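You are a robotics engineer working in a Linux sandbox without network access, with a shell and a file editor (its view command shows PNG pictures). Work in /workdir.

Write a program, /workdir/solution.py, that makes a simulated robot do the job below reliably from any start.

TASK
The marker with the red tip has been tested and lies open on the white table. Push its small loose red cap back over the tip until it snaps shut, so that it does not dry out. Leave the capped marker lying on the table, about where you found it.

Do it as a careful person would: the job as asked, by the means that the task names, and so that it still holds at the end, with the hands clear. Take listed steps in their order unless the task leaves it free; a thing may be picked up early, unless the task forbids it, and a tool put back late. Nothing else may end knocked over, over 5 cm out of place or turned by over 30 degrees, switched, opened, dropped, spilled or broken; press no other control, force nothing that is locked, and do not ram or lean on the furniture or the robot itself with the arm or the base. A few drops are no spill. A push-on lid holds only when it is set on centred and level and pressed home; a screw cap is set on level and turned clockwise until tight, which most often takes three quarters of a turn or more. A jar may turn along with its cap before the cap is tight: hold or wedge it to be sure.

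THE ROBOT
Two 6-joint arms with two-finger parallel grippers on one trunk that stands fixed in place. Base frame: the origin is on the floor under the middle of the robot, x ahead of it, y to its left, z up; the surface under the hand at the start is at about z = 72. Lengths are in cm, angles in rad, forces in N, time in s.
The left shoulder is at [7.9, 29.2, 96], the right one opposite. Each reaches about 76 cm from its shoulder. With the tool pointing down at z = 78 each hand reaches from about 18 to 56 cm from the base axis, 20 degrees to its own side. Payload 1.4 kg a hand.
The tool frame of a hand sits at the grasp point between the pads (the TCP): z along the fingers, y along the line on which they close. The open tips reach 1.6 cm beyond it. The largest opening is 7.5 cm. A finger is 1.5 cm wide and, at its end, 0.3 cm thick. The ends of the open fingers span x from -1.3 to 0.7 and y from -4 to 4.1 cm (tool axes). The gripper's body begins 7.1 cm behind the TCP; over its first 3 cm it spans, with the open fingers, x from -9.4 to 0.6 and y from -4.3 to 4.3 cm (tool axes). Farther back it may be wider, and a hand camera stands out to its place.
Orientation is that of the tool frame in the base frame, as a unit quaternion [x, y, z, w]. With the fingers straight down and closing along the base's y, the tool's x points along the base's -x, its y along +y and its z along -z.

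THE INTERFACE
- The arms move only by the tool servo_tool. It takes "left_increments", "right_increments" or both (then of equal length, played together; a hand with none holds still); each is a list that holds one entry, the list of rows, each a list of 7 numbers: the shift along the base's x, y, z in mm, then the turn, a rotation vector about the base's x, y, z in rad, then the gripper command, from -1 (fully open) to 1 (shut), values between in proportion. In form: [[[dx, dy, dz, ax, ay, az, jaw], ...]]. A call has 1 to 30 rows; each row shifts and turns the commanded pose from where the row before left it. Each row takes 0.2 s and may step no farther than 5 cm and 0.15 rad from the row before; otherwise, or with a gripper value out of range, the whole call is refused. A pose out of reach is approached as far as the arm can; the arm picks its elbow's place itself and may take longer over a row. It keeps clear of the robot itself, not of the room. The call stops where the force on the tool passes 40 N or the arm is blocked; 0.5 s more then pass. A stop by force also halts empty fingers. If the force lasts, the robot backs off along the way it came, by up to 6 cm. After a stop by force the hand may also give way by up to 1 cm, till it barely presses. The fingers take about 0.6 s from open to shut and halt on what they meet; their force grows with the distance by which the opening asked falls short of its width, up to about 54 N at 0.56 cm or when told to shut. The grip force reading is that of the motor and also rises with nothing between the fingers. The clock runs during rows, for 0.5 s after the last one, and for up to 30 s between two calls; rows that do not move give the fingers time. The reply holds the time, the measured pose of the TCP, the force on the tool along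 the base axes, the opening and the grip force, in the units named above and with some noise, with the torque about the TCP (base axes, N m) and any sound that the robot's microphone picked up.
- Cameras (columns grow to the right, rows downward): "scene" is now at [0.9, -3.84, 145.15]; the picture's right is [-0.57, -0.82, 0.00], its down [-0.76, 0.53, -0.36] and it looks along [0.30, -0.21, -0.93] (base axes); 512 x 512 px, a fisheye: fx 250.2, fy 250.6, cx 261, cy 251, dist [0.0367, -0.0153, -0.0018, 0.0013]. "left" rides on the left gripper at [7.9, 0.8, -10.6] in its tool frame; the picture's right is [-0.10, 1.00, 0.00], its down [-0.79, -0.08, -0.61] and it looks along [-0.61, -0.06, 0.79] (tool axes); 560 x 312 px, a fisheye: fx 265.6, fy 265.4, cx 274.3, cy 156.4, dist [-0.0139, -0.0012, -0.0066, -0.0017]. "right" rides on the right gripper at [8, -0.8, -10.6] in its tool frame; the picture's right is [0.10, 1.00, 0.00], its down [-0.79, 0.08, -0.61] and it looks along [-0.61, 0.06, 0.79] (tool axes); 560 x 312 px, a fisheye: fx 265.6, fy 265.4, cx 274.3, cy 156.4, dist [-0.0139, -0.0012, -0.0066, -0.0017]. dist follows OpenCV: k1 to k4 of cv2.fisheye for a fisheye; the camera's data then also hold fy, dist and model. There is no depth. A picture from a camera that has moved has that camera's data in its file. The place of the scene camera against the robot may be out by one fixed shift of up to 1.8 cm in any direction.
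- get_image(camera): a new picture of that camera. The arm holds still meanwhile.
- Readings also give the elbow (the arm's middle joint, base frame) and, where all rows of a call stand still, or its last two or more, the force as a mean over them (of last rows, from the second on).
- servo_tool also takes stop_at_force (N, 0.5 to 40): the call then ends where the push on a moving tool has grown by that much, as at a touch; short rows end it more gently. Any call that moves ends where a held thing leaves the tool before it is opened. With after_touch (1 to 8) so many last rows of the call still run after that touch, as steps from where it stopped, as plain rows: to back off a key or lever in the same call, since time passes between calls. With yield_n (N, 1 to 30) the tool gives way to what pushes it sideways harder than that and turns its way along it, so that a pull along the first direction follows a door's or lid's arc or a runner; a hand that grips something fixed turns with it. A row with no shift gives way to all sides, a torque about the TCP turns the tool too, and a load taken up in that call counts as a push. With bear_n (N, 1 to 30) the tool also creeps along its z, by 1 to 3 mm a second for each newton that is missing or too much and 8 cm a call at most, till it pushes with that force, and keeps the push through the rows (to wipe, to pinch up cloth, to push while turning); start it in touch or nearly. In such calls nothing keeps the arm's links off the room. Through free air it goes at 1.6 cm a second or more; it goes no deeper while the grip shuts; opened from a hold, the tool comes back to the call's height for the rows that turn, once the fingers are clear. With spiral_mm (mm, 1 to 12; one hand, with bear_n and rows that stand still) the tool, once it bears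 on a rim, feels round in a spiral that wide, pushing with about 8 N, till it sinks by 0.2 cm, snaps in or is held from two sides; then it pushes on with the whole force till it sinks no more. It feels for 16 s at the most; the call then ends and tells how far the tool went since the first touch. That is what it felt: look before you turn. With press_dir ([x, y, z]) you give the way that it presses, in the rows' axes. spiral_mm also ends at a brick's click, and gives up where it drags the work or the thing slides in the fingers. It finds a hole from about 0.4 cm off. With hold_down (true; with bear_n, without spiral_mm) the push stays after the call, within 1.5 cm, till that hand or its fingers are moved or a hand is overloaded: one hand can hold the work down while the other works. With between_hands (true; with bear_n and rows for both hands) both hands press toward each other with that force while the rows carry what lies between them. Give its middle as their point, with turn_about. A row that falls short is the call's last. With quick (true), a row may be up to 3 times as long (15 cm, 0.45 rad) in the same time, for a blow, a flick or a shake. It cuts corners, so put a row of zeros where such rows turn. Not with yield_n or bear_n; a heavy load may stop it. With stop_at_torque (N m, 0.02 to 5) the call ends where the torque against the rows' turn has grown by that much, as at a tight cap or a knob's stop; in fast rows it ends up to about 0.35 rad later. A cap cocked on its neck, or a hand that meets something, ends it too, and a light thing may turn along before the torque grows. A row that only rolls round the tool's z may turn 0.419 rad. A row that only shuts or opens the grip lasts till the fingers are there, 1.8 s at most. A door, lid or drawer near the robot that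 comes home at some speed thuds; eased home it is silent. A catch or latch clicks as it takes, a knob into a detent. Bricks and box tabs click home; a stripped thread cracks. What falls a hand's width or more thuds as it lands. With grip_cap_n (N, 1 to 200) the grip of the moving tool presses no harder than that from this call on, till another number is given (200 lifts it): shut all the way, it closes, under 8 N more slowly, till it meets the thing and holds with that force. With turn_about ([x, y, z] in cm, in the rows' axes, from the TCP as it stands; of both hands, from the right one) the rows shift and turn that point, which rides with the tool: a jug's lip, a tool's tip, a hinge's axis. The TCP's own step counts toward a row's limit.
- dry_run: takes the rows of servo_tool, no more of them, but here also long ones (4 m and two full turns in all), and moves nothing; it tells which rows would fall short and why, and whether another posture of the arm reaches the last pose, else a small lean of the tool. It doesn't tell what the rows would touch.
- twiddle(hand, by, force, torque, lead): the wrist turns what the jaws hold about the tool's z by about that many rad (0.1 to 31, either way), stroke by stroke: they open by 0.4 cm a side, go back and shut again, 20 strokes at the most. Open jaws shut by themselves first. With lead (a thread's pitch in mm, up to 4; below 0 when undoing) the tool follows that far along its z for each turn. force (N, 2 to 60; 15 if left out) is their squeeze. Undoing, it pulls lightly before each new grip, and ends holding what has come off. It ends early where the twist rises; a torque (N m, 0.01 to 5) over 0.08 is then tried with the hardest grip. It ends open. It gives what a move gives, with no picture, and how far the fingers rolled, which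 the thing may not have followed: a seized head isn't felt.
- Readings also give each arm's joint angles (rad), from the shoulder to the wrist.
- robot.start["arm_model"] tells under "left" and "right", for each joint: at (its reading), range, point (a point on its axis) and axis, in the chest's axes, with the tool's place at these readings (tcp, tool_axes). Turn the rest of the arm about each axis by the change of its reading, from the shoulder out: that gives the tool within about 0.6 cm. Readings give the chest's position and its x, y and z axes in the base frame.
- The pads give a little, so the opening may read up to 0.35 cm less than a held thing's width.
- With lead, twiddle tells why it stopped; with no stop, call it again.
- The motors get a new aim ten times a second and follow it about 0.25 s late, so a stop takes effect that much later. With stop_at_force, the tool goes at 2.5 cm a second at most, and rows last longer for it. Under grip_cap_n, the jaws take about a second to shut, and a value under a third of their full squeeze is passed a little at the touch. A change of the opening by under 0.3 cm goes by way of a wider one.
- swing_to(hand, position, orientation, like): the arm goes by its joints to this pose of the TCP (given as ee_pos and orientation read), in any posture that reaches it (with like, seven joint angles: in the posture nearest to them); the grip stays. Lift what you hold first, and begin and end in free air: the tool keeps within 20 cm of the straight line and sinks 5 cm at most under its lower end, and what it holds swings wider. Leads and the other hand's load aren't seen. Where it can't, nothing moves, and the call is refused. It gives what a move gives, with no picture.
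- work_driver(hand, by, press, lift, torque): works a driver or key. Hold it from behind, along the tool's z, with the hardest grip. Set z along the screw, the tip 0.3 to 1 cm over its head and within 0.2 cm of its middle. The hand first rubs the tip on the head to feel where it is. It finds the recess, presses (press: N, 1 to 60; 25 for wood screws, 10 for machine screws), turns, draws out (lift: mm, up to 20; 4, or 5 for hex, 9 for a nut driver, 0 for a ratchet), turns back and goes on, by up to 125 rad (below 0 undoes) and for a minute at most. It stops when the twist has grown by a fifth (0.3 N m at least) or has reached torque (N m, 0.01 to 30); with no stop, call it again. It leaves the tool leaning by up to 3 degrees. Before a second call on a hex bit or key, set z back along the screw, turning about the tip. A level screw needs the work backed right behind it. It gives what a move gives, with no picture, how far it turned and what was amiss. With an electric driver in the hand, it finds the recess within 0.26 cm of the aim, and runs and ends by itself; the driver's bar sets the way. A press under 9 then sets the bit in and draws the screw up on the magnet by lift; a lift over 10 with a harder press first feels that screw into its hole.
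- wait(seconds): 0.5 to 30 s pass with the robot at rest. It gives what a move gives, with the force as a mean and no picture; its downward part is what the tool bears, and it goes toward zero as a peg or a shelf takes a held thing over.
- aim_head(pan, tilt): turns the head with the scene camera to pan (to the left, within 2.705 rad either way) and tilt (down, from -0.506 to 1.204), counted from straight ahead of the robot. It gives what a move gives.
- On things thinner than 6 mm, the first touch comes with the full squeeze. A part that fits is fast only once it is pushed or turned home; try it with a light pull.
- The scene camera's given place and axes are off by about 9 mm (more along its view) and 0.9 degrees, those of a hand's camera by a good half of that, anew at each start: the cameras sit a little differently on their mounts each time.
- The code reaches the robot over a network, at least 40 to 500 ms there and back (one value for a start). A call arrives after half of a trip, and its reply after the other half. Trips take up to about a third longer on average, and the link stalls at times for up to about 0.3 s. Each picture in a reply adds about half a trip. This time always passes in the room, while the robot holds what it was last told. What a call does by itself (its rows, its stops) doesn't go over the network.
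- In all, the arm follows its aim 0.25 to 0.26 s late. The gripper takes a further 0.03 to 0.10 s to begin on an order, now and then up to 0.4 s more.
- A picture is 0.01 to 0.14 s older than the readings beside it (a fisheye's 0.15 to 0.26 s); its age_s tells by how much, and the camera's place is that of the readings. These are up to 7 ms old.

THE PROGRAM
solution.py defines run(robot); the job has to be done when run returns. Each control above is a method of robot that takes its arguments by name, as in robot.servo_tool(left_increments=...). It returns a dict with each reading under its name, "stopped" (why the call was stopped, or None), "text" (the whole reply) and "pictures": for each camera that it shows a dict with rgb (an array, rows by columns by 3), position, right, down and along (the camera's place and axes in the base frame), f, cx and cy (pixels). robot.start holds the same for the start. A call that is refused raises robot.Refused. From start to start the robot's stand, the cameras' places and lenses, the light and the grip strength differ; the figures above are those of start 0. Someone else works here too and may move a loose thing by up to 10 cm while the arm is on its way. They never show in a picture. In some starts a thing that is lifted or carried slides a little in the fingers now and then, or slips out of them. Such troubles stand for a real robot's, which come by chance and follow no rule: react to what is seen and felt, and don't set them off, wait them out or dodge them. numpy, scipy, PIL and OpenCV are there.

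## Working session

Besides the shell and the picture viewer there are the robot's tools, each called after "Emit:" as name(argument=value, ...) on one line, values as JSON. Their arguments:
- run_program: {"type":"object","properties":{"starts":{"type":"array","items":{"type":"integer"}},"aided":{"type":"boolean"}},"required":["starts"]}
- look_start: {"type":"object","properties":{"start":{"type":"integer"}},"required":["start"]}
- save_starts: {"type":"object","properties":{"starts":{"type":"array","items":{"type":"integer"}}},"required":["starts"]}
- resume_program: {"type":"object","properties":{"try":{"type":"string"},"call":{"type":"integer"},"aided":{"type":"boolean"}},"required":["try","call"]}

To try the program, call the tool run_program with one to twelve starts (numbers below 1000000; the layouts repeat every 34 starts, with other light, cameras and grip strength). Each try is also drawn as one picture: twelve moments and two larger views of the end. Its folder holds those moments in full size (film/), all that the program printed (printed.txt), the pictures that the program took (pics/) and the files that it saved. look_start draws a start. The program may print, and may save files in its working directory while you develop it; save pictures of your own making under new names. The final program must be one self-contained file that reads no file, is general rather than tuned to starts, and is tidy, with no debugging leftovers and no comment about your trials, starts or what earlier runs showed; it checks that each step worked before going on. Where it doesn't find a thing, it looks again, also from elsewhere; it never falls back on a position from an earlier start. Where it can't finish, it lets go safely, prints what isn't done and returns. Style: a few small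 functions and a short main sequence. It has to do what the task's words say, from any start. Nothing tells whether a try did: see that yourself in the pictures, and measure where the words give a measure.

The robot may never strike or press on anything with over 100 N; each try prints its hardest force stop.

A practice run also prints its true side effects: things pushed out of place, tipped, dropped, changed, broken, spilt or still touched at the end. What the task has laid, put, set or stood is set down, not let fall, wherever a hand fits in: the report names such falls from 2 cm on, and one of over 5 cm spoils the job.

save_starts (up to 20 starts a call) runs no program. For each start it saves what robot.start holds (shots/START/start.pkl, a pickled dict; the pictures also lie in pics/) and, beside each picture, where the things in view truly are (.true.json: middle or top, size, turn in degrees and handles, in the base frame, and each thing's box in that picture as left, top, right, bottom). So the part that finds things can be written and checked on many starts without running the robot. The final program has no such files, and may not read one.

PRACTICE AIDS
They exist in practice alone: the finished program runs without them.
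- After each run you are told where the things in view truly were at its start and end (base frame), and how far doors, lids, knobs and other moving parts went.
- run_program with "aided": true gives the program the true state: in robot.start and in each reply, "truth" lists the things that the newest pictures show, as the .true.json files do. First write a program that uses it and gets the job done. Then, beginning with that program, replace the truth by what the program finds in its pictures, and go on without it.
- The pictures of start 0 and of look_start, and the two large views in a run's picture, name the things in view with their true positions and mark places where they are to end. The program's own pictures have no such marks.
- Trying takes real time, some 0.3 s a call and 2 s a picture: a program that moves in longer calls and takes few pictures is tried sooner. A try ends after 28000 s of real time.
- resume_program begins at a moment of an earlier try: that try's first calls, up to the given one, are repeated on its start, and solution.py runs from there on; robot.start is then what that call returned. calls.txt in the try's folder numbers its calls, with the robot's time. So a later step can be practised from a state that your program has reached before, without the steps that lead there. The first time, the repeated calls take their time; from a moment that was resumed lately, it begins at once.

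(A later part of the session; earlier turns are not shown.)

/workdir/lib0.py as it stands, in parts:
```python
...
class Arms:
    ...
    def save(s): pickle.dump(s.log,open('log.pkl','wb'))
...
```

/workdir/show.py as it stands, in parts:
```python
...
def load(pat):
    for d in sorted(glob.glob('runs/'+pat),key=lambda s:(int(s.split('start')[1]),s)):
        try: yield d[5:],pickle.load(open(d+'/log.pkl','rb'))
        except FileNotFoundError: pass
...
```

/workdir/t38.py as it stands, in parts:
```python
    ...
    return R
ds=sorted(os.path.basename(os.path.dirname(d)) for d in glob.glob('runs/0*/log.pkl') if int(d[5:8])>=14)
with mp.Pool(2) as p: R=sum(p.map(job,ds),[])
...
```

Emit:
run_program(starts=[91234,182345,273456,364567,455678,546789,637890,728901,819012,910123,50321,141432])

```text
start 91234: the program ran to its end; ended at 117 s after 107 calls; force stops 0; side effects: none; picture: runs/046_start91234/film.png
truly, at the start (base frame, cm): marker middle [31.4, -10.0, 72.8], turned -90.0 degrees; refill pot cap middle [40.5, -27.5, 77.2], turned -2.0 degrees; marker cap middle [38.0, 4.0, 73.7], turned -90.0 degrees; ink refill pot middle [40.5, -27.5, 74.8], turned -2.0 degrees; ruler middle [38.8, 24.0, 72.1], turned -88.0 degrees; refill pot cap middle [41.0, -35.5, 77.2], turned -16.0 degrees; ink refill pot middle [41.0, -35.5, 74.8], turned -16.0 degrees; refill pot cap middle [40.0, -43.5, 77.2], turned -32.0 degrees; ink refill pot middle [40.0, -43.5, 74.8], turned -32.0 degrees; paper strip middle [63.1, 22.6, 72.4], its own corners [[48.2, 27.2, 72.0], [48.3, 17.9, 73.8], [78.0, 18.2, 73.3], [77.9, 27.6, 72.0]], 100% lying open; marker cap middle [37.8, 51.8, 73.2], turned 178.0 degrees; marker cap middle [44.1,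 51.8, 73.2], turned 2.0 degrees
truly, at the end (base frame, cm): marker middle [31.5, -9.6, 72.8], turned -89.0 degrees; marker cap middle [25.9, -9.7, 72.9], turned 90.0 degrees; ruler middle [38.8, 24.0, 72.1], turned -88.0 degrees; refill pot cap middle [40.5, -27.5, 77.2], turned -2.0 degrees; ink refill pot middle [40.5, -27.5, 74.8], turned -2.0 degrees; refill pot cap middle [41.0, -35.5, 77.2], turned -16.0 degrees; ink refill pot middle [41.0, -35.5, 74.8], turned -16.0 degrees; refill pot cap middle [40.0, -43.5, 77.2], turned -32.0 degrees; ink refill pot middle [40.0, -43.5, 74.8], turned -32.0 degrees; paper strip middle [63.1, 22.6, 72.4], its own corners [[48.2, 27.2, 72.0], [48.3, 17.9, 73.8], [78.0, 18.2, 73.3], [77.9, 27.6, 72.0]], 100% lying open; marker cap middle [37.8, 51.8, 73.2], turned 178.0 degrees; marker cap middle [44.1, 51.8, 73.2], turned 2.0 degrees; marker middle [40.8, 56.7, 73.1], turned -2.0 degrees
The marker is capped and lies where it was found.

start 182345: the program ran to its end; ended at 153 s after 112 calls; force stops 0; side effects: none; picture: runs/046_start182345/film.png
truly, at the start (base frame, cm): marker middle [41.4, -10.0, 72.8], turned -90.0 degrees; marker cap middle [48.0, 4.0, 73.7], turned -90.0 degrees; ruler middle [48.8, 24.0, 72.1], turned -88.0 degrees; refill pot cap middle [50.5, -27.5, 77.2], turned -2.0 degrees; ink refill pot middle [50.5, -27.5, 74.8], turned -2.0 degrees; refill pot cap middle [51.0, -35.5, 77.2], turned -16.0 degrees; ink refill pot middle [51.0, -35.5, 74.8], turned -16.0 degrees; refill pot cap middle [50.0, -43.5, 77.2], turned -32.0 degrees; ink refill pot middle [50.0, -43.5, 74.8], turned -32.0 degrees
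truly, at the end (base frame, cm): marker middle [41.8, -9.5, 72.8], turned -90.0 degrees; marker cap middle [36.3, -9.5, 72.9], turned 90.0 degrees; refill pot cap middle [50.5, -27.5, 77.2], turned -2.0 degrees; ink refill pot middle [50.5, -27.5, 74.8], turned -2.0 degrees; ruler middle [48.8, 24.0, 72.1], turned -88.0 degrees; refill pot cap middle [51.0, -35.5, 77.2], turned -16.0 degrees; ink refill pot middle [51.0, -35.5, 74.8], turned -16.0 degrees; refill pot cap middle [50.0, -43.5, 77.2], turned -32.0 degrees; ink refill pot middle [50.0, -43.5, 74.8], turned -32.0 degrees; marker cap middle [47.8, 51.8, 73.2], turned 178.0 degrees; paper strip middle [73.1, 22.6, 72.4], its own corners [[58.2, 27.2, 72.0], [58.3, 17.9, 73.8], [88.0, 18.2, 73.3], [87.9, 27.6, 72.0]], 100% lying open; marker cap middle [54.1, 51.8, 73.2], turned 2.0 degrees
The marker is capped and lies where it was found.

start 273456: the program ran to its end; ended at 115 s after 106 calls; force stops 0; side effects: none; picture: runs/046_start273456/film.png
truly, at the start (base frame, cm): marker middle [36.4, -10.0, 72.8], turned -90.0 degrees; refill pot cap middle [45.5, -27.5, 77.2], turned -2.0 degrees; marker cap middle [43.0, 4.0, 73.7], turned -90.0 degrees; ink refill pot middle [45.5, -27.5, 74.8], turned -2.0 degrees; refill pot cap middle [46.0, -35.5, 77.2], turned -16.0 degrees; ruler middle [43.8, 24.0, 72.1], turned -88.0 degrees; ink refill pot middle [46.0, -35.5, 74.8], turned -16.0 degrees; refill pot cap middle [45.0, -43.5, 77.2], turned -32.0 degrees; ink refill pot middle [45.0, -43.5, 74.8], turned -32.0 degrees; paper strip middle [68.1, 22.6, 72.4], its own corners [[53.2, 27.2, 72.0], [53.3, 17.9, 73.8], [83.0, 18.2, 73.3], [82.9, 27.6, 72.0]], 100%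 lying open
truly, at the end (base frame, cm): marker middle [36.3, -10.3, 72.8], turned -89.0 degrees; marker cap middle [30.8, -10.4, 72.9], turned 90.0 degrees; refill pot cap middle [45.5, -27.5, 77.2], turned -2.0 degrees; ink refill pot middle [45.5, -27.5, 74.8], turned -2.0 degrees; ruler middle [43.8, 24.0, 72.1], turned -88.0 degrees; refill pot cap middle [46.0, -35.5, 77.2], turned -16.0 degrees; ink refill pot middle [46.0, -35.5, 74.8], turned -16.0 degrees; refill pot cap middle [45.0, -43.5, 77.2], turned -32.0 degrees; ink refill pot middle [45.0, -43.5, 74.8], turned -32.0 degrees; paper strip middle [68.1, 22.6, 72.4], its own corners [[53.2, 27.2, 72.0], [53.3, 17.9, 73.8], [83.0, 18.2, 73.3], [82.9, 27.6, 72.0]], 100% lying open; marker cap middle [42.8, 51.8, 73.2], turned 178.0 degrees; marker cap middle [49.1, 51.8, 73.2], turned 2.0 degrees; marker middle [45.8, 56.7, 73.1], turned -2.0 degrees
The marker is capped and lies where it was found.

start 364567: the program ran to its end; ended at 143 s after 108 calls; force stops 0; side effects: none; picture: runs/046_start364567/film.png
truly, at the start (base frame, cm): marker middle [41.4, -10.0, 72.8], turned -90.0 degrees; refill pot cap middle [50.5, -27.5, 77.2], turned -2.0 degrees; ink refill pot middle [50.5, -27.5, 74.8], turned -2.0 degrees; refill pot cap middle [51.0, -35.5, 77.2], turned -16.0 degrees; marker cap middle [48.0, 4.0, 73.7], turned -90.0 degrees; ink refill pot middle [51.0, -35.5, 74.8], turned -16.0 degrees; ruler middle [48.8, 24.0, 72.1], turned -88.0 degrees; refill pot cap middle [50.0, -43.5, 77.2], turned -32.0 degrees; ink refill pot middle [50.0, -43.5, 74.8], turned -32.0 degrees
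truly, at the end (base frame, cm): marker middle [41.2, -9.9, 72.8], turned -90.0 degrees; marker cap middle [35.7, -9.9, 72.9], turned 89.0 degrees; refill pot cap middle [50.5, -27.5, 77.2], turned -2.0 degrees; ink refill pot middle [50.5, -27.5, 74.8], turned -2.0 degrees; ruler middle [48.8, 24.0, 72.1], turned -88.0 degrees; refill pot cap middle [51.0, -35.5, 77.2], turned -16.0 degrees; ink refill pot middle [51.0, -35.5, 74.8], turned -16.0 degrees; refill pot cap middle [50.0, -43.5, 77.2], turned -32.0 degrees; ink refill pot middle [50.0, -43.5, 74.8], turned -32.0 degrees; paper strip middle [73.1, 22.6, 72.4], its own corners [[58.2, 27.2, 72.0], [58.3, 17.9, 73.8], [88.0, 18.2, 73.3], [87.9, 27.6, 72.0]], 100% lying open; marker cap middle [54.1, 51.8, 73.2], turned 2.0 degrees
The marker is capped and lies where it was found.

start 455678: the program ran to its end; ended at 137 s after 112 calls; force stops 0; side effects: none; picture: runs/046_start455678/film.png
truly, at the start (base frame, cm): marker middle [36.4, -15.0, 72.8], turned -90.0 degrees; refill pot cap middle [45.5, -32.5, 77.2], turned -2.0 degrees; marker cap middle [43.0, -1.0, 73.7], turned -90.0 degrees; ink refill pot middle [45.5, -32.5, 74.8], turned -2.0 degrees; ruler middle [43.8, 19.0, 72.1], turned -88.0 degrees; refill pot cap middle [46.0, -40.5, 77.2], turned -16.0 degrees; ink refill pot middle [46.0, -40.5, 74.8], turned -16.0 degrees; refill pot cap middle [45.0, -48.5, 77.2], turned -32.0 degrees; ink refill pot middle [45.0, -48.5, 74.8], turned -32.0 degrees; paper strip middle [68.1, 17.6, 72.4], its own corners [[53.2, 22.2, 72.0], [53.3, 12.9, 73.8], [83.0, 13.2, 73.3], [82.9, 22.6, 72.0]], 100% lying open
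truly, at the end (base frame, cm): marker middle [36.5, -16.1, 72.8], turned -92.0 degrees; marker cap middle [31.0, -15.9, 72.9], turned 88.0 degrees; refill pot cap middle [45.5, -32.5, 77.2], turned -2.0 degrees; ink refill pot middle [45.5, -32.5, 74.8], turned -2.0 degrees; ruler middle [43.8, 19.0, 72.1], turned -88.0 degrees; refill pot cap middle [46.0, -40.5, 77.2], turned -16.0 degrees; ink refill pot middle [46.0, -40.5, 74.8], turned -16.0 degrees; refill pot cap middle [45.0, -48.5, 77.2], turned -32.0 degrees; ink refill pot middle [45.0, -48.5, 74.8], turned -32.0 degrees; marker cap middle [42.8, 46.8, 73.2], turned 178.0 degrees; marker cap middle [49.1, 46.8, 73.2], turned 2.0 degrees; paper strip middle [68.1, 17.6, 72.4], its own corners [[53.2, 22.2, 72.0], [53.3, 12.9, 73.8], [83.0, 13.2, 73.3], [82.9, 22.6, 72.0]], 100% lying open; marker middle [45.8, 51.7, 73.1], turned -2.0 degrees; marker middle [42.8, 52.3, 73.1], turned 178.0 degrees; tray of untested markers middle [47.5, 52.0, 72.7], turned -90.0 degrees; marker middle [49.1, 52.3, 73.1], turned 2.0 degrees
The marker is capped and lies where it was found.

start 546789: the program ran to its end; ended at 124 s after 106 calls; force stops 0; side effects: none; picture: runs/046_start546789/film.png
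truly, at the start (base frame, cm): marker middle [36.4, -10.0, 72.8], turned -90.0 degrees; refill pot cap middle [45.5, -27.5, 77.2], turned -2.0 degrees; ink refill pot middle [45.5, -27.5, 74.8], turned -2.0 degrees; marker cap middle [43.0, 4.0, 73.7], turned -90.0 degrees; refill pot cap middle [46.0, -35.5, 77.2], turned -16.0 degrees; ink refill pot middle [46.0, -35.5, 74.8], turned -16.0 degrees; ruler middle [43.8, 24.0, 72.1], turned -88.0 degrees; refill pot cap middle [45.0, -43.5, 77.2], turned -32.0 degrees; ink refill pot middle [45.0, -43.5, 74.8], turned -32.0 degrees
truly, at the end (base frame, cm): marker middle [36.2, -10.0, 72.8], turned -89.0 degrees; marker cap middle [30.6, -10.1, 72.9], turned 90.0 degrees; refill pot cap middle [45.5, -27.5, 77.2], turned -2.0 degrees; ink refill pot middle [45.5, -27.5, 74.8], turned -2.0 degrees; ruler middle [43.8, 24.0, 72.1], turned -88.0 degrees; refill pot cap middle [46.0, -35.5, 77.2], turned -16.0 degrees; ink refill pot middle [46.0, -35.5, 74.8], turned -16.0 degrees; refill pot cap middle [45.0, -43.5, 77.2], turned -32.0 degrees; ink refill pot middle [45.0, -43.5, 74.8], turned -32.0 degrees; paper strip middle [68.1, 22.6, 72.4], its own corners [[53.2, 27.2, 72.0], [53.3, 17.9, 73.8], [83.0, 18.2, 73.3], [82.9, 27.6, 72.0]], 100% lying open; marker cap middle [42.8, 51.8, 73.2], turned 178.0 degrees; marker cap middle [49.1, 51.8, 73.2], turned 2.0 degrees; marker middle [45.8, 56.7, 73.1], turned -2.0 degrees
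The marker is capped and lies where it was found.

start 637890: the program ran to its end; ended at 117 s after 107 calls; force stops 0; side effects: none; picture: runs/046_start637890/film.png
truly, at the start (base frame, cm): marker middle [31.4, -10.0, 72.8], turned -90.0 degrees; marker cap middle [38.0, 4.0, 73.7], turned -90.0 degrees; refill pot cap middle [40.5, -27.5, 77.2], turned -2.0 degrees; ink refill pot middle [40.5, -27.5, 74.8], turned -2.0 degrees; ruler middle [38.8, 24.0, 72.1], turned -88.0 degrees; refill pot cap middle [41.0, -35.5, 77.2], turned -16.0 degrees; ink refill pot middle [41.0, -35.5, 74.8], turned -16.0 degrees; refill pot cap middle [40.0, -43.5, 77.2], turned -32.0 degrees; ink refill pot middle [40.0, -43.5, 74.8], turned -32.0 degrees; paper strip middle [63.1, 22.6, 72.4], its own corners [[48.2, 27.2, 72.0], [48.3, 17.9, 73.8], [78.0, 18.2, 73.3], [77.9, 27.6, 72.0]], 100% lying open
truly, at the end (base frame, cm): marker middle [31.5, -9.4, 72.8], turned -90.0 degrees; marker cap middle [25.9, -9.5, 72.9], turned 90.0 degrees; ruler middle [38.8, 24.0, 72.1], turned -88.0 degrees; refill pot cap middle [40.5, -27.5, 77.2], turned -2.0 degrees; ink refill pot middle [40.5, -27.5, 74.8], turned -2.0 degrees; refill pot cap middle [41.0, -35.5, 77.2], turned -16.0 degrees; ink refill pot middle [41.0, -35.5, 74.8], turned -16.0 degrees; paper strip middle [63.1, 22.6, 72.4], its own corners [[48.2, 27.2, 72.0], [48.3, 17.9, 73.8], [78.0, 18.2, 73.3], [77.9, 27.6, 72.0]], 100% lying open; refill pot cap middle [40.0, -43.5, 77.2], turned -32.0 degrees; ink refill pot middle [40.0, -43.5, 74.8], turned -32.0 degrees; marker cap middle [37.8, 51.8, 73.2], turned 178.0 degrees; marker cap middle [44.1, 51.8, 73.2], turned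 2.0 degrees; marker middle [40.8, 56.7, 73.1], turned -2.0 degrees; tray of untested markers middle [42.5, 57.0, 72.7], turned -90.0 degrees
The marker is capped and lies where it was found.

start 728901: the program ran to its end; ended at 149 s after 115 calls; force stops 0; side effects: none; picture: runs/046_start728901/film.png
truly, at the start (base frame, cm): marker middle [36.4, -10.0, 72.8], turned -90.0 degrees; refill pot cap middle [45.5, -27.5, 77.2], turned -2.0 degrees; ink refill pot middle [45.5, -27.5, 74.8], turned -2.0 degrees; marker cap middle [43.0, 4.0, 73.7], turned -90.0 degrees; refill pot cap middle [46.0, -35.5, 77.2], turned -16.0 degrees; ruler middle [43.8, 24.0, 72.1], turned -88.0 degrees; ink refill pot middle [46.0, -35.5, 74.8], turned -16.0 degrees; refill pot cap middle [45.0, -43.5, 77.2], turned -32.0 degrees; ink refill pot middle [45.0, -43.5, 74.8], turned -32.0 degrees
truly, at the end (base frame, cm): marker middle [36.5, -9.8, 72.8], turned -89.0 degrees; marker cap middle [30.9, -9.9, 72.9], turned 90.0 degrees; refill pot cap middle [45.5, -27.5, 77.2], turned -2.0 degrees; ink refill pot middle [45.5, -27.5, 74.8], turned -2.0 degrees; ruler middle [43.8, 24.0, 72.1], turned -88.0 degrees; refill pot cap middle [46.0, -35.5, 77.2], turned -16.0 degrees; ink refill pot middle [46.0, -35.5, 74.8], turned -16.0 degrees; refill pot cap middle [45.0, -43.5, 77.2], turned -32.0 degrees; ink refill pot middle [45.0, -43.5, 74.8], turned -32.0 degrees; paper strip middle [68.1, 22.6, 72.4], its own corners [[53.2, 27.2, 72.0], [53.3, 17.9, 73.8], [83.0, 18.2, 73.3], [82.9, 27.6, 72.0]], 100% lying open; marker cap middle [49.1, 51.8, 73.2], turned 2.0 degrees
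The marker is capped and lies where it was found.

start 819012: the program ran to its end; ended at 120 s after 106 calls; force stops 0; side effects: none; picture: runs/046_start819012/film.png
truly, at the start (base frame, cm): marker middle [31.4, -10.0, 72.8], turned -90.0 degrees; marker cap middle [38.0, 4.0, 73.7], turned -90.0 degrees; refill pot cap middle [40.5, -27.5, 77.2], turned -2.0 degrees; ink refill pot middle [40.5, -27.5, 74.8], turned -2.0 degrees; ruler middle [38.8, 24.0, 72.1], turned -88.0 degrees; refill pot cap middle [41.0, -35.5, 77.2], turned -16.0 degrees; ink refill pot middle [41.0, -35.5, 74.8], turned -16.0 degrees; refill pot cap middle [40.0, -43.5, 77.2], turned -32.0 degrees; ink refill pot middle [40.0, -43.5, 74.8], turned -32.0 degrees; paper strip middle [63.1, 22.6, 72.4], its own corners [[48.2, 27.2, 72.0], [48.3, 17.9, 73.8], [78.0, 18.2, 73.3], [77.9, 27.6, 72.0]], 100% lying open
truly, at the end (base frame, cm): marker middle [31.4, -9.4, 72.8], turned -90.0 degrees; marker cap middle [25.9, -9.4, 72.9], turned 89.0 degrees; ruler middle [38.8, 24.0, 72.1], turned -88.0 degrees; refill pot cap middle [40.5, -27.5, 77.2], turned -2.0 degrees; ink refill pot middle [40.5, -27.5, 74.8], turned -2.0 degrees; refill pot cap middle [41.0, -35.5, 77.2], turned -16.0 degrees; ink refill pot middle [41.0, -35.5, 74.8], turned -16.0 degrees; refill pot cap middle [40.0, -43.5, 77.2], turned -32.0 degrees; paper strip middle [63.1, 22.6, 72.4], its own corners [[48.2, 27.2, 72.0], [48.3, 17.9, 73.8], [78.0, 18.2, 73.3], [77.9, 27.6, 72.0]], 100% lying open; ink refill pot middle [40.0, -43.5, 74.8], turned -32.0 degrees; marker cap middle [37.8, 51.8, 73.2], turned 178.0 degrees; marker cap middle [44.1, 51.8, 73.2], turned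 2.0 degrees; marker middle [40.8, 56.7, 73.1], turned -2.0 degrees
The marker is capped and lies where it was found.

start 910123: the program ran to its end; ended at 133 s after 108 calls; force stops 0; side effects: none; picture: runs/046_start910123/film.png
truly, at the start (base frame, cm): marker middle [41.4, -10.0, 72.8], turned -90.0 degrees; refill pot cap middle [50.5, -27.5, 77.2], turned -2.0 degrees; ink refill pot middle [50.5, -27.5, 74.8], turned -2.0 degrees; marker cap middle [48.0, 4.0, 73.7], turned -90.0 degrees; refill pot cap middle [51.0, -35.5, 77.2], turned -16.0 degrees; ink refill pot middle [51.0, -35.5, 74.8], turned -16.0 degrees; ruler middle [48.8, 24.0, 72.1], turned -88.0 degrees; refill pot cap middle [50.0, -43.5, 77.2], turned -32.0 degrees; ink refill pot middle [50.0, -43.5, 74.8], turned -32.0 degrees
truly, at the end (base frame, cm): marker middle [41.6, -9.8, 72.8], turned -89.0 degrees; marker cap middle [36.0, -9.9, 72.9], turned 90.0 degrees; refill pot cap middle [50.5, -27.5, 77.2], turned -2.0 degrees; ink refill pot middle [50.5, -27.5, 74.8], turned -2.0 degrees; ruler middle [48.8, 24.0, 72.1], turned -88.0 degrees; refill pot cap middle [51.0, -35.5, 77.2], turned -16.0 degrees; ink refill pot middle [51.0, -35.5, 74.8], turned -16.0 degrees; refill pot cap middle [50.0, -43.5, 77.2], turned -32.0 degrees; ink refill pot middle [50.0, -43.5, 74.8], turned -32.0 degrees; marker cap middle [47.8, 51.8, 73.2], turned 178.0 degrees; marker cap middle [54.1, 51.8, 73.2], turned 2.0 degrees; paper strip middle [73.1, 22.6, 72.4], its own corners [[58.2, 27.2, 72.0], [58.3, 17.9, 73.8], [88.0, 18.2, 73.3], [87.9, 27.6, 72.0]], 100% lying open
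The marker is capped and lies where it was found.

start 50321: the program ran to its end; ended at 114 s after 108 calls; force stops 0; side effects: none; picture: runs/046_start50321/film.png
truly, at the start (base frame, cm): marker middle [36.4, -10.0, 72.8], turned -90.0 degrees; marker cap middle [43.0, 4.0, 73.7], turned -90.0 degrees; ruler middle [43.8, 24.0, 72.1], turned -88.0 degrees; refill pot cap middle [45.5, -27.5, 77.2], turned -2.0 degrees; ink refill pot middle [45.5, -27.5, 74.8], turned -2.0 degrees; refill pot cap middle [46.0, -35.5, 77.2], turned -16.0 degrees; ink refill pot middle [46.0, -35.5, 74.8], turned -16.0 degrees; refill pot cap middle [45.0, -43.5, 77.2], turned -32.0 degrees; ink refill pot middle [45.0, -43.5, 74.8], turned -32.0 degrees; paper strip middle [68.1, 22.6, 72.4], its own corners [[53.2, 27.2, 72.0], [53.3, 17.9, 73.8], [83.0, 18.2, 73.3], [82.9, 27.6, 72.0]], 100% lying open
truly, at the end (base frame, cm): marker middle [36.2, -10.1, 72.8], turned -89.0 degrees; marker cap middle [30.7, -10.3, 72.9], turned 91.0 degrees; refill pot cap middle [45.5, -27.5, 77.2], turned -2.0 degrees; ink refill pot middle [45.5, -27.5, 74.8], turned -2.0 degrees; ruler middle [43.8, 24.0, 72.1], turned -88.0 degrees; refill pot cap middle [46.0, -35.5, 77.2], turned -16.0 degrees; ink refill pot middle [46.0, -35.5, 74.8], turned -16.0 degrees; refill pot cap middle [45.0, -43.5, 77.2], turned -32.0 degrees; ink refill pot middle [45.0, -43.5, 74.8], turned -32.0 degrees; paper strip middle [68.1, 22.6, 72.4], its own corners [[53.2, 27.2, 72.0], [53.3, 17.9, 73.8], [83.0, 18.2, 73.3], [82.9, 27.6, 72.0]], 100% lying open; marker cap middle [42.8, 51.8, 73.2], turned 178.0 degrees; marker cap middle [49.1, 51.8, 73.2], turned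 2.0 degrees; marker middle [45.8, 56.7, 73.1], turned -2.0 degrees
The marker is capped and lies where it was found.

start 141432: the program ran to its end; ended at 135 s after 110 calls; force stops 0; side effects: none; picture: runs/046_start141432/film.png
truly, at the start (base frame, cm): marker middle [36.4, -15.0, 72.8], turned -90.0 degrees; marker cap middle [43.0, -1.0, 73.7], turned -90.0 degrees; ruler middle [43.8, 19.0, 72.1], turned -88.0 degrees; refill pot cap middle [45.5, -32.5, 77.2], turned -2.0 degrees; ink refill pot middle [45.5, -32.5, 74.8], turned -2.0 degrees; refill pot cap middle [46.0, -40.5, 77.2], turned -16.0 degrees; ink refill pot middle [46.0, -40.5, 74.8], turned -16.0 degrees; refill pot cap middle [45.0, -48.5, 77.2], turned -32.0 degrees; ink refill pot middle [45.0, -48.5, 74.8], turned -32.0 degrees; paper strip middle [68.1, 17.6, 72.4], its own corners [[53.2, 22.2, 72.0], [53.3, 12.9, 73.8], [83.0, 13.2, 73.3], [82.9, 22.6, 72.0]], 100% lying open
truly, at the end (base frame, cm): marker middle [36.5, -14.5, 72.8], turned -90.0 degrees; marker cap middle [31.0, -14.4, 72.9], turned 89.0 degrees; refill pot cap middle [45.5, -32.5, 77.2], turned -2.0 degrees; ruler middle [43.8, 19.0, 72.1], turned -88.0 degrees; ink refill pot middle [45.5, -32.5, 74.8], turned -2.0 degrees; refill pot cap middle [46.0, -40.5, 77.2], turned -16.0 degrees; ink refill pot middle [46.0, -40.5, 74.8], turned -16.0 degrees; refill pot cap middle [45.0, -48.5, 77.2], turned -32.0 degrees; ink refill pot middle [45.0, -48.5, 74.8], turned -32.0 degrees; marker cap middle [42.8, 46.8, 73.2], turned 178.0 degrees; marker cap middle [49.1, 46.8, 73.2], turned 2.0 degrees; paper strip middle [68.1, 17.6, 72.4], its own corners [[53.2, 22.2,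 72.0], [53.3, 12.9, 73.8], [83.0, 13.2, 73.3], [82.9, 22.6, 72.0]], 100% lying open; marker middle [45.8, 51.7, 73.1], turned -2.0 degrees; marker middle [42.8, 52.3, 73.1], turned 178.0 degrees; tray of untested markers middle [47.5, 52.0, 72.7], turned -90.0 degrees; marker middle [49.1, 52.3, 73.1], turned 2.0 degrees
The marker is capped and lies where it was found.
```

```bash
cd /workdir; cmp solution.py clean_v5.py && echo same; cat runs/04[56]_start*/printed.txt | sort | uniq -c; python - <<'E'
import glob
from PIL import Image, ImageDraw
ds=sorted(glob.glob('runs/04[56]_start*'))
M=Image.new('RGB',(12*100,2*220))
for i,d in enumerate(ds):
    s=''.join('P' if 'get_image' in l else 'm' for l in open(d+'/calls.txt'))
    print(d.split('/')[1][9:], len(s.split('P')[-2]), end=' | ')
    f=sorted(glob.glob(d+'/pics/*_right.png'))[-1]
    im=Image.open(f).convert('RGB').crop((240,0,340,220)); ImageDraw.Draw(im).text((2,2),d.split('/')[1][9:],fill=(255,255,0)); M.paste(im,((i%12)*100,(i//12)*220))
M.save('/tmp/m.png')
E
```

```text
same
     24 The marker is capped and lies where it was found.
170504 17 | 270505 18 | 370506 16 | 470507 17 | 570508 15 | 670509 17 | 70500 14 | 70501 16 | 70502 17 | 70503 15 | 770510 16 | 870511 14 | 141432 16 | 182345 16 | 273456 16 | 364567 15 | 455678 18 | 50321 17 | 546789 16 | 637890 17 | 728901 17 | 819012 17 | 910123 17 | 91234 18 | 
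```

View /tmp/m.png

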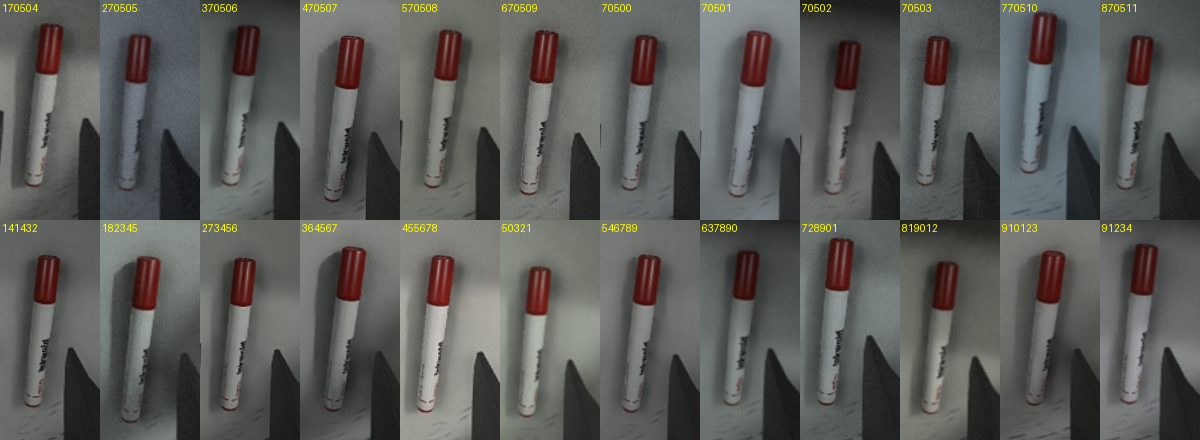

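```bash
cd /workdir; for r in $(ls runs | cut -c1-3 | uniq | head -31); do n=$(ls -d runs/${r}_* | wc -l); d=$(ls -d runs/${r}_* | head -1); a=$(python - "$d" <<'E'
import sys,os,pickle,glob
d=sys.argv[1]; s=open(d+'/solution.py').read(); t='?'
if os.path.exists(d+'/log.pkl'):
    try:
        L=pickle.load(open(d+'/log.pkl','rb')); t='aided' if 'truth' in repr([list(x) if isinstance(x,dict) else type(x) for x in L[:3]]) else 'no-truth-in-log'
    except Exception: pass
print(len(s.split('\n')),'uses-truth' if 'truth' in s else 'NO-TRUTH',t)
E
); echo "$r n=$n ${d#*start} $a"; done; cmp solution.py runs/046_start91234/solution.py && echo final-matches
```

```text
003 n=1 1 46 uses-truth ?
004 n=1 1 74 uses-truth aided
005 n=1 1 77 uses-truth aided
006 n=1 1 82 uses-truth aided
007 n=1 1 72 uses-truth aided
008 n=2 0 113 uses-truth aided
009 n=2 0 113 uses-truth aided
010 n=12 10 113 uses-truth aided
011 n=2 3 621 uses-truth aided
012 n=6 0 621 uses-truth aided
013 n=8 0 628 uses-truth aided
014 n=12 18 663 uses-truth aided
015 n=10 101 630 NO-TRUTH ?
016 n=4 0 721 uses-truth aided
017 n=6 0 726 uses-truth aided
018 n=6 0 730 uses-truth aided
019 n=4 0 747 uses-truth aided
020 n=2 0 703 NO-TRUTH ?
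021 n=4 0 752 uses-truth aided
022 n=12 20000 702 NO-TRUTH ?
023 n=12 31000 702 NO-TRUTH ?
024 n=1 31009 735 uses-truth no-truth-in-log
025 n=4 0 767 uses-truth aided
026 n=12 31009 719 NO-TRUTH ?
027 n=1 47106 14 uses-truth ?
028 n=1 47106 12 uses-truth ?
029 n=1 47106 17 uses-truth ?
030 n=6 22 752 uses-truth aided
031 n=12 20008 773 uses-truth no-truth-in-log
032 n=4 0 806 uses-truth aided
033 n=6 0 790 uses-truth aided
final-matches
```

```bash
cd /workdir; for d in runs/024_* runs/023_start31009 runs/026_start47106; do echo "== $d"; cat $d/printed.txt | cut -c1-120 | tail -8; done; grep -L "is capped and lies" runs/015_*/printed.txt runs/02[2346]_*/printed.txt runs/031_*/printed.txt runs/03[456]_*/printed.txt
```

```text
== runs/024_start31009
Setback: the right hand cannot reach [ 39.4 -10.2  80.6].
Not done: the marker is not capped.
== runs/023_start31009
Setback: the right hand cannot reach [ 39.4 -10.3  80.6].
Setback: the right hand cannot reach [ 39.4 -10.2  80.6].
Setback: the right hand cannot reach [ 39.3 -10.3  80.6].
Setback: the right hand cannot reach [ 39.4 -10.3  80.6].
Setback: the right hand cannot reach [ 39.5 -10.2  80.6].
Setback: the right hand cannot reach [ 39.4 -10.2  80.6].
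Not done: the marker is not capped.
== runs/026_start47106
Setback: the left hand has missed the cap.
Setback: the cap is not found on the table.
Setback: the cap is not found on the table.
Setback: the cap is not found on the table.
Setback: the cap is not found on the table.
Setback: the cap is not found on the table.
Not done: the marker is not capped.
runs/023_start31009/printed.txt
runs/024_start31009/printed.txt
runs/026_start47106/printed.txt
```

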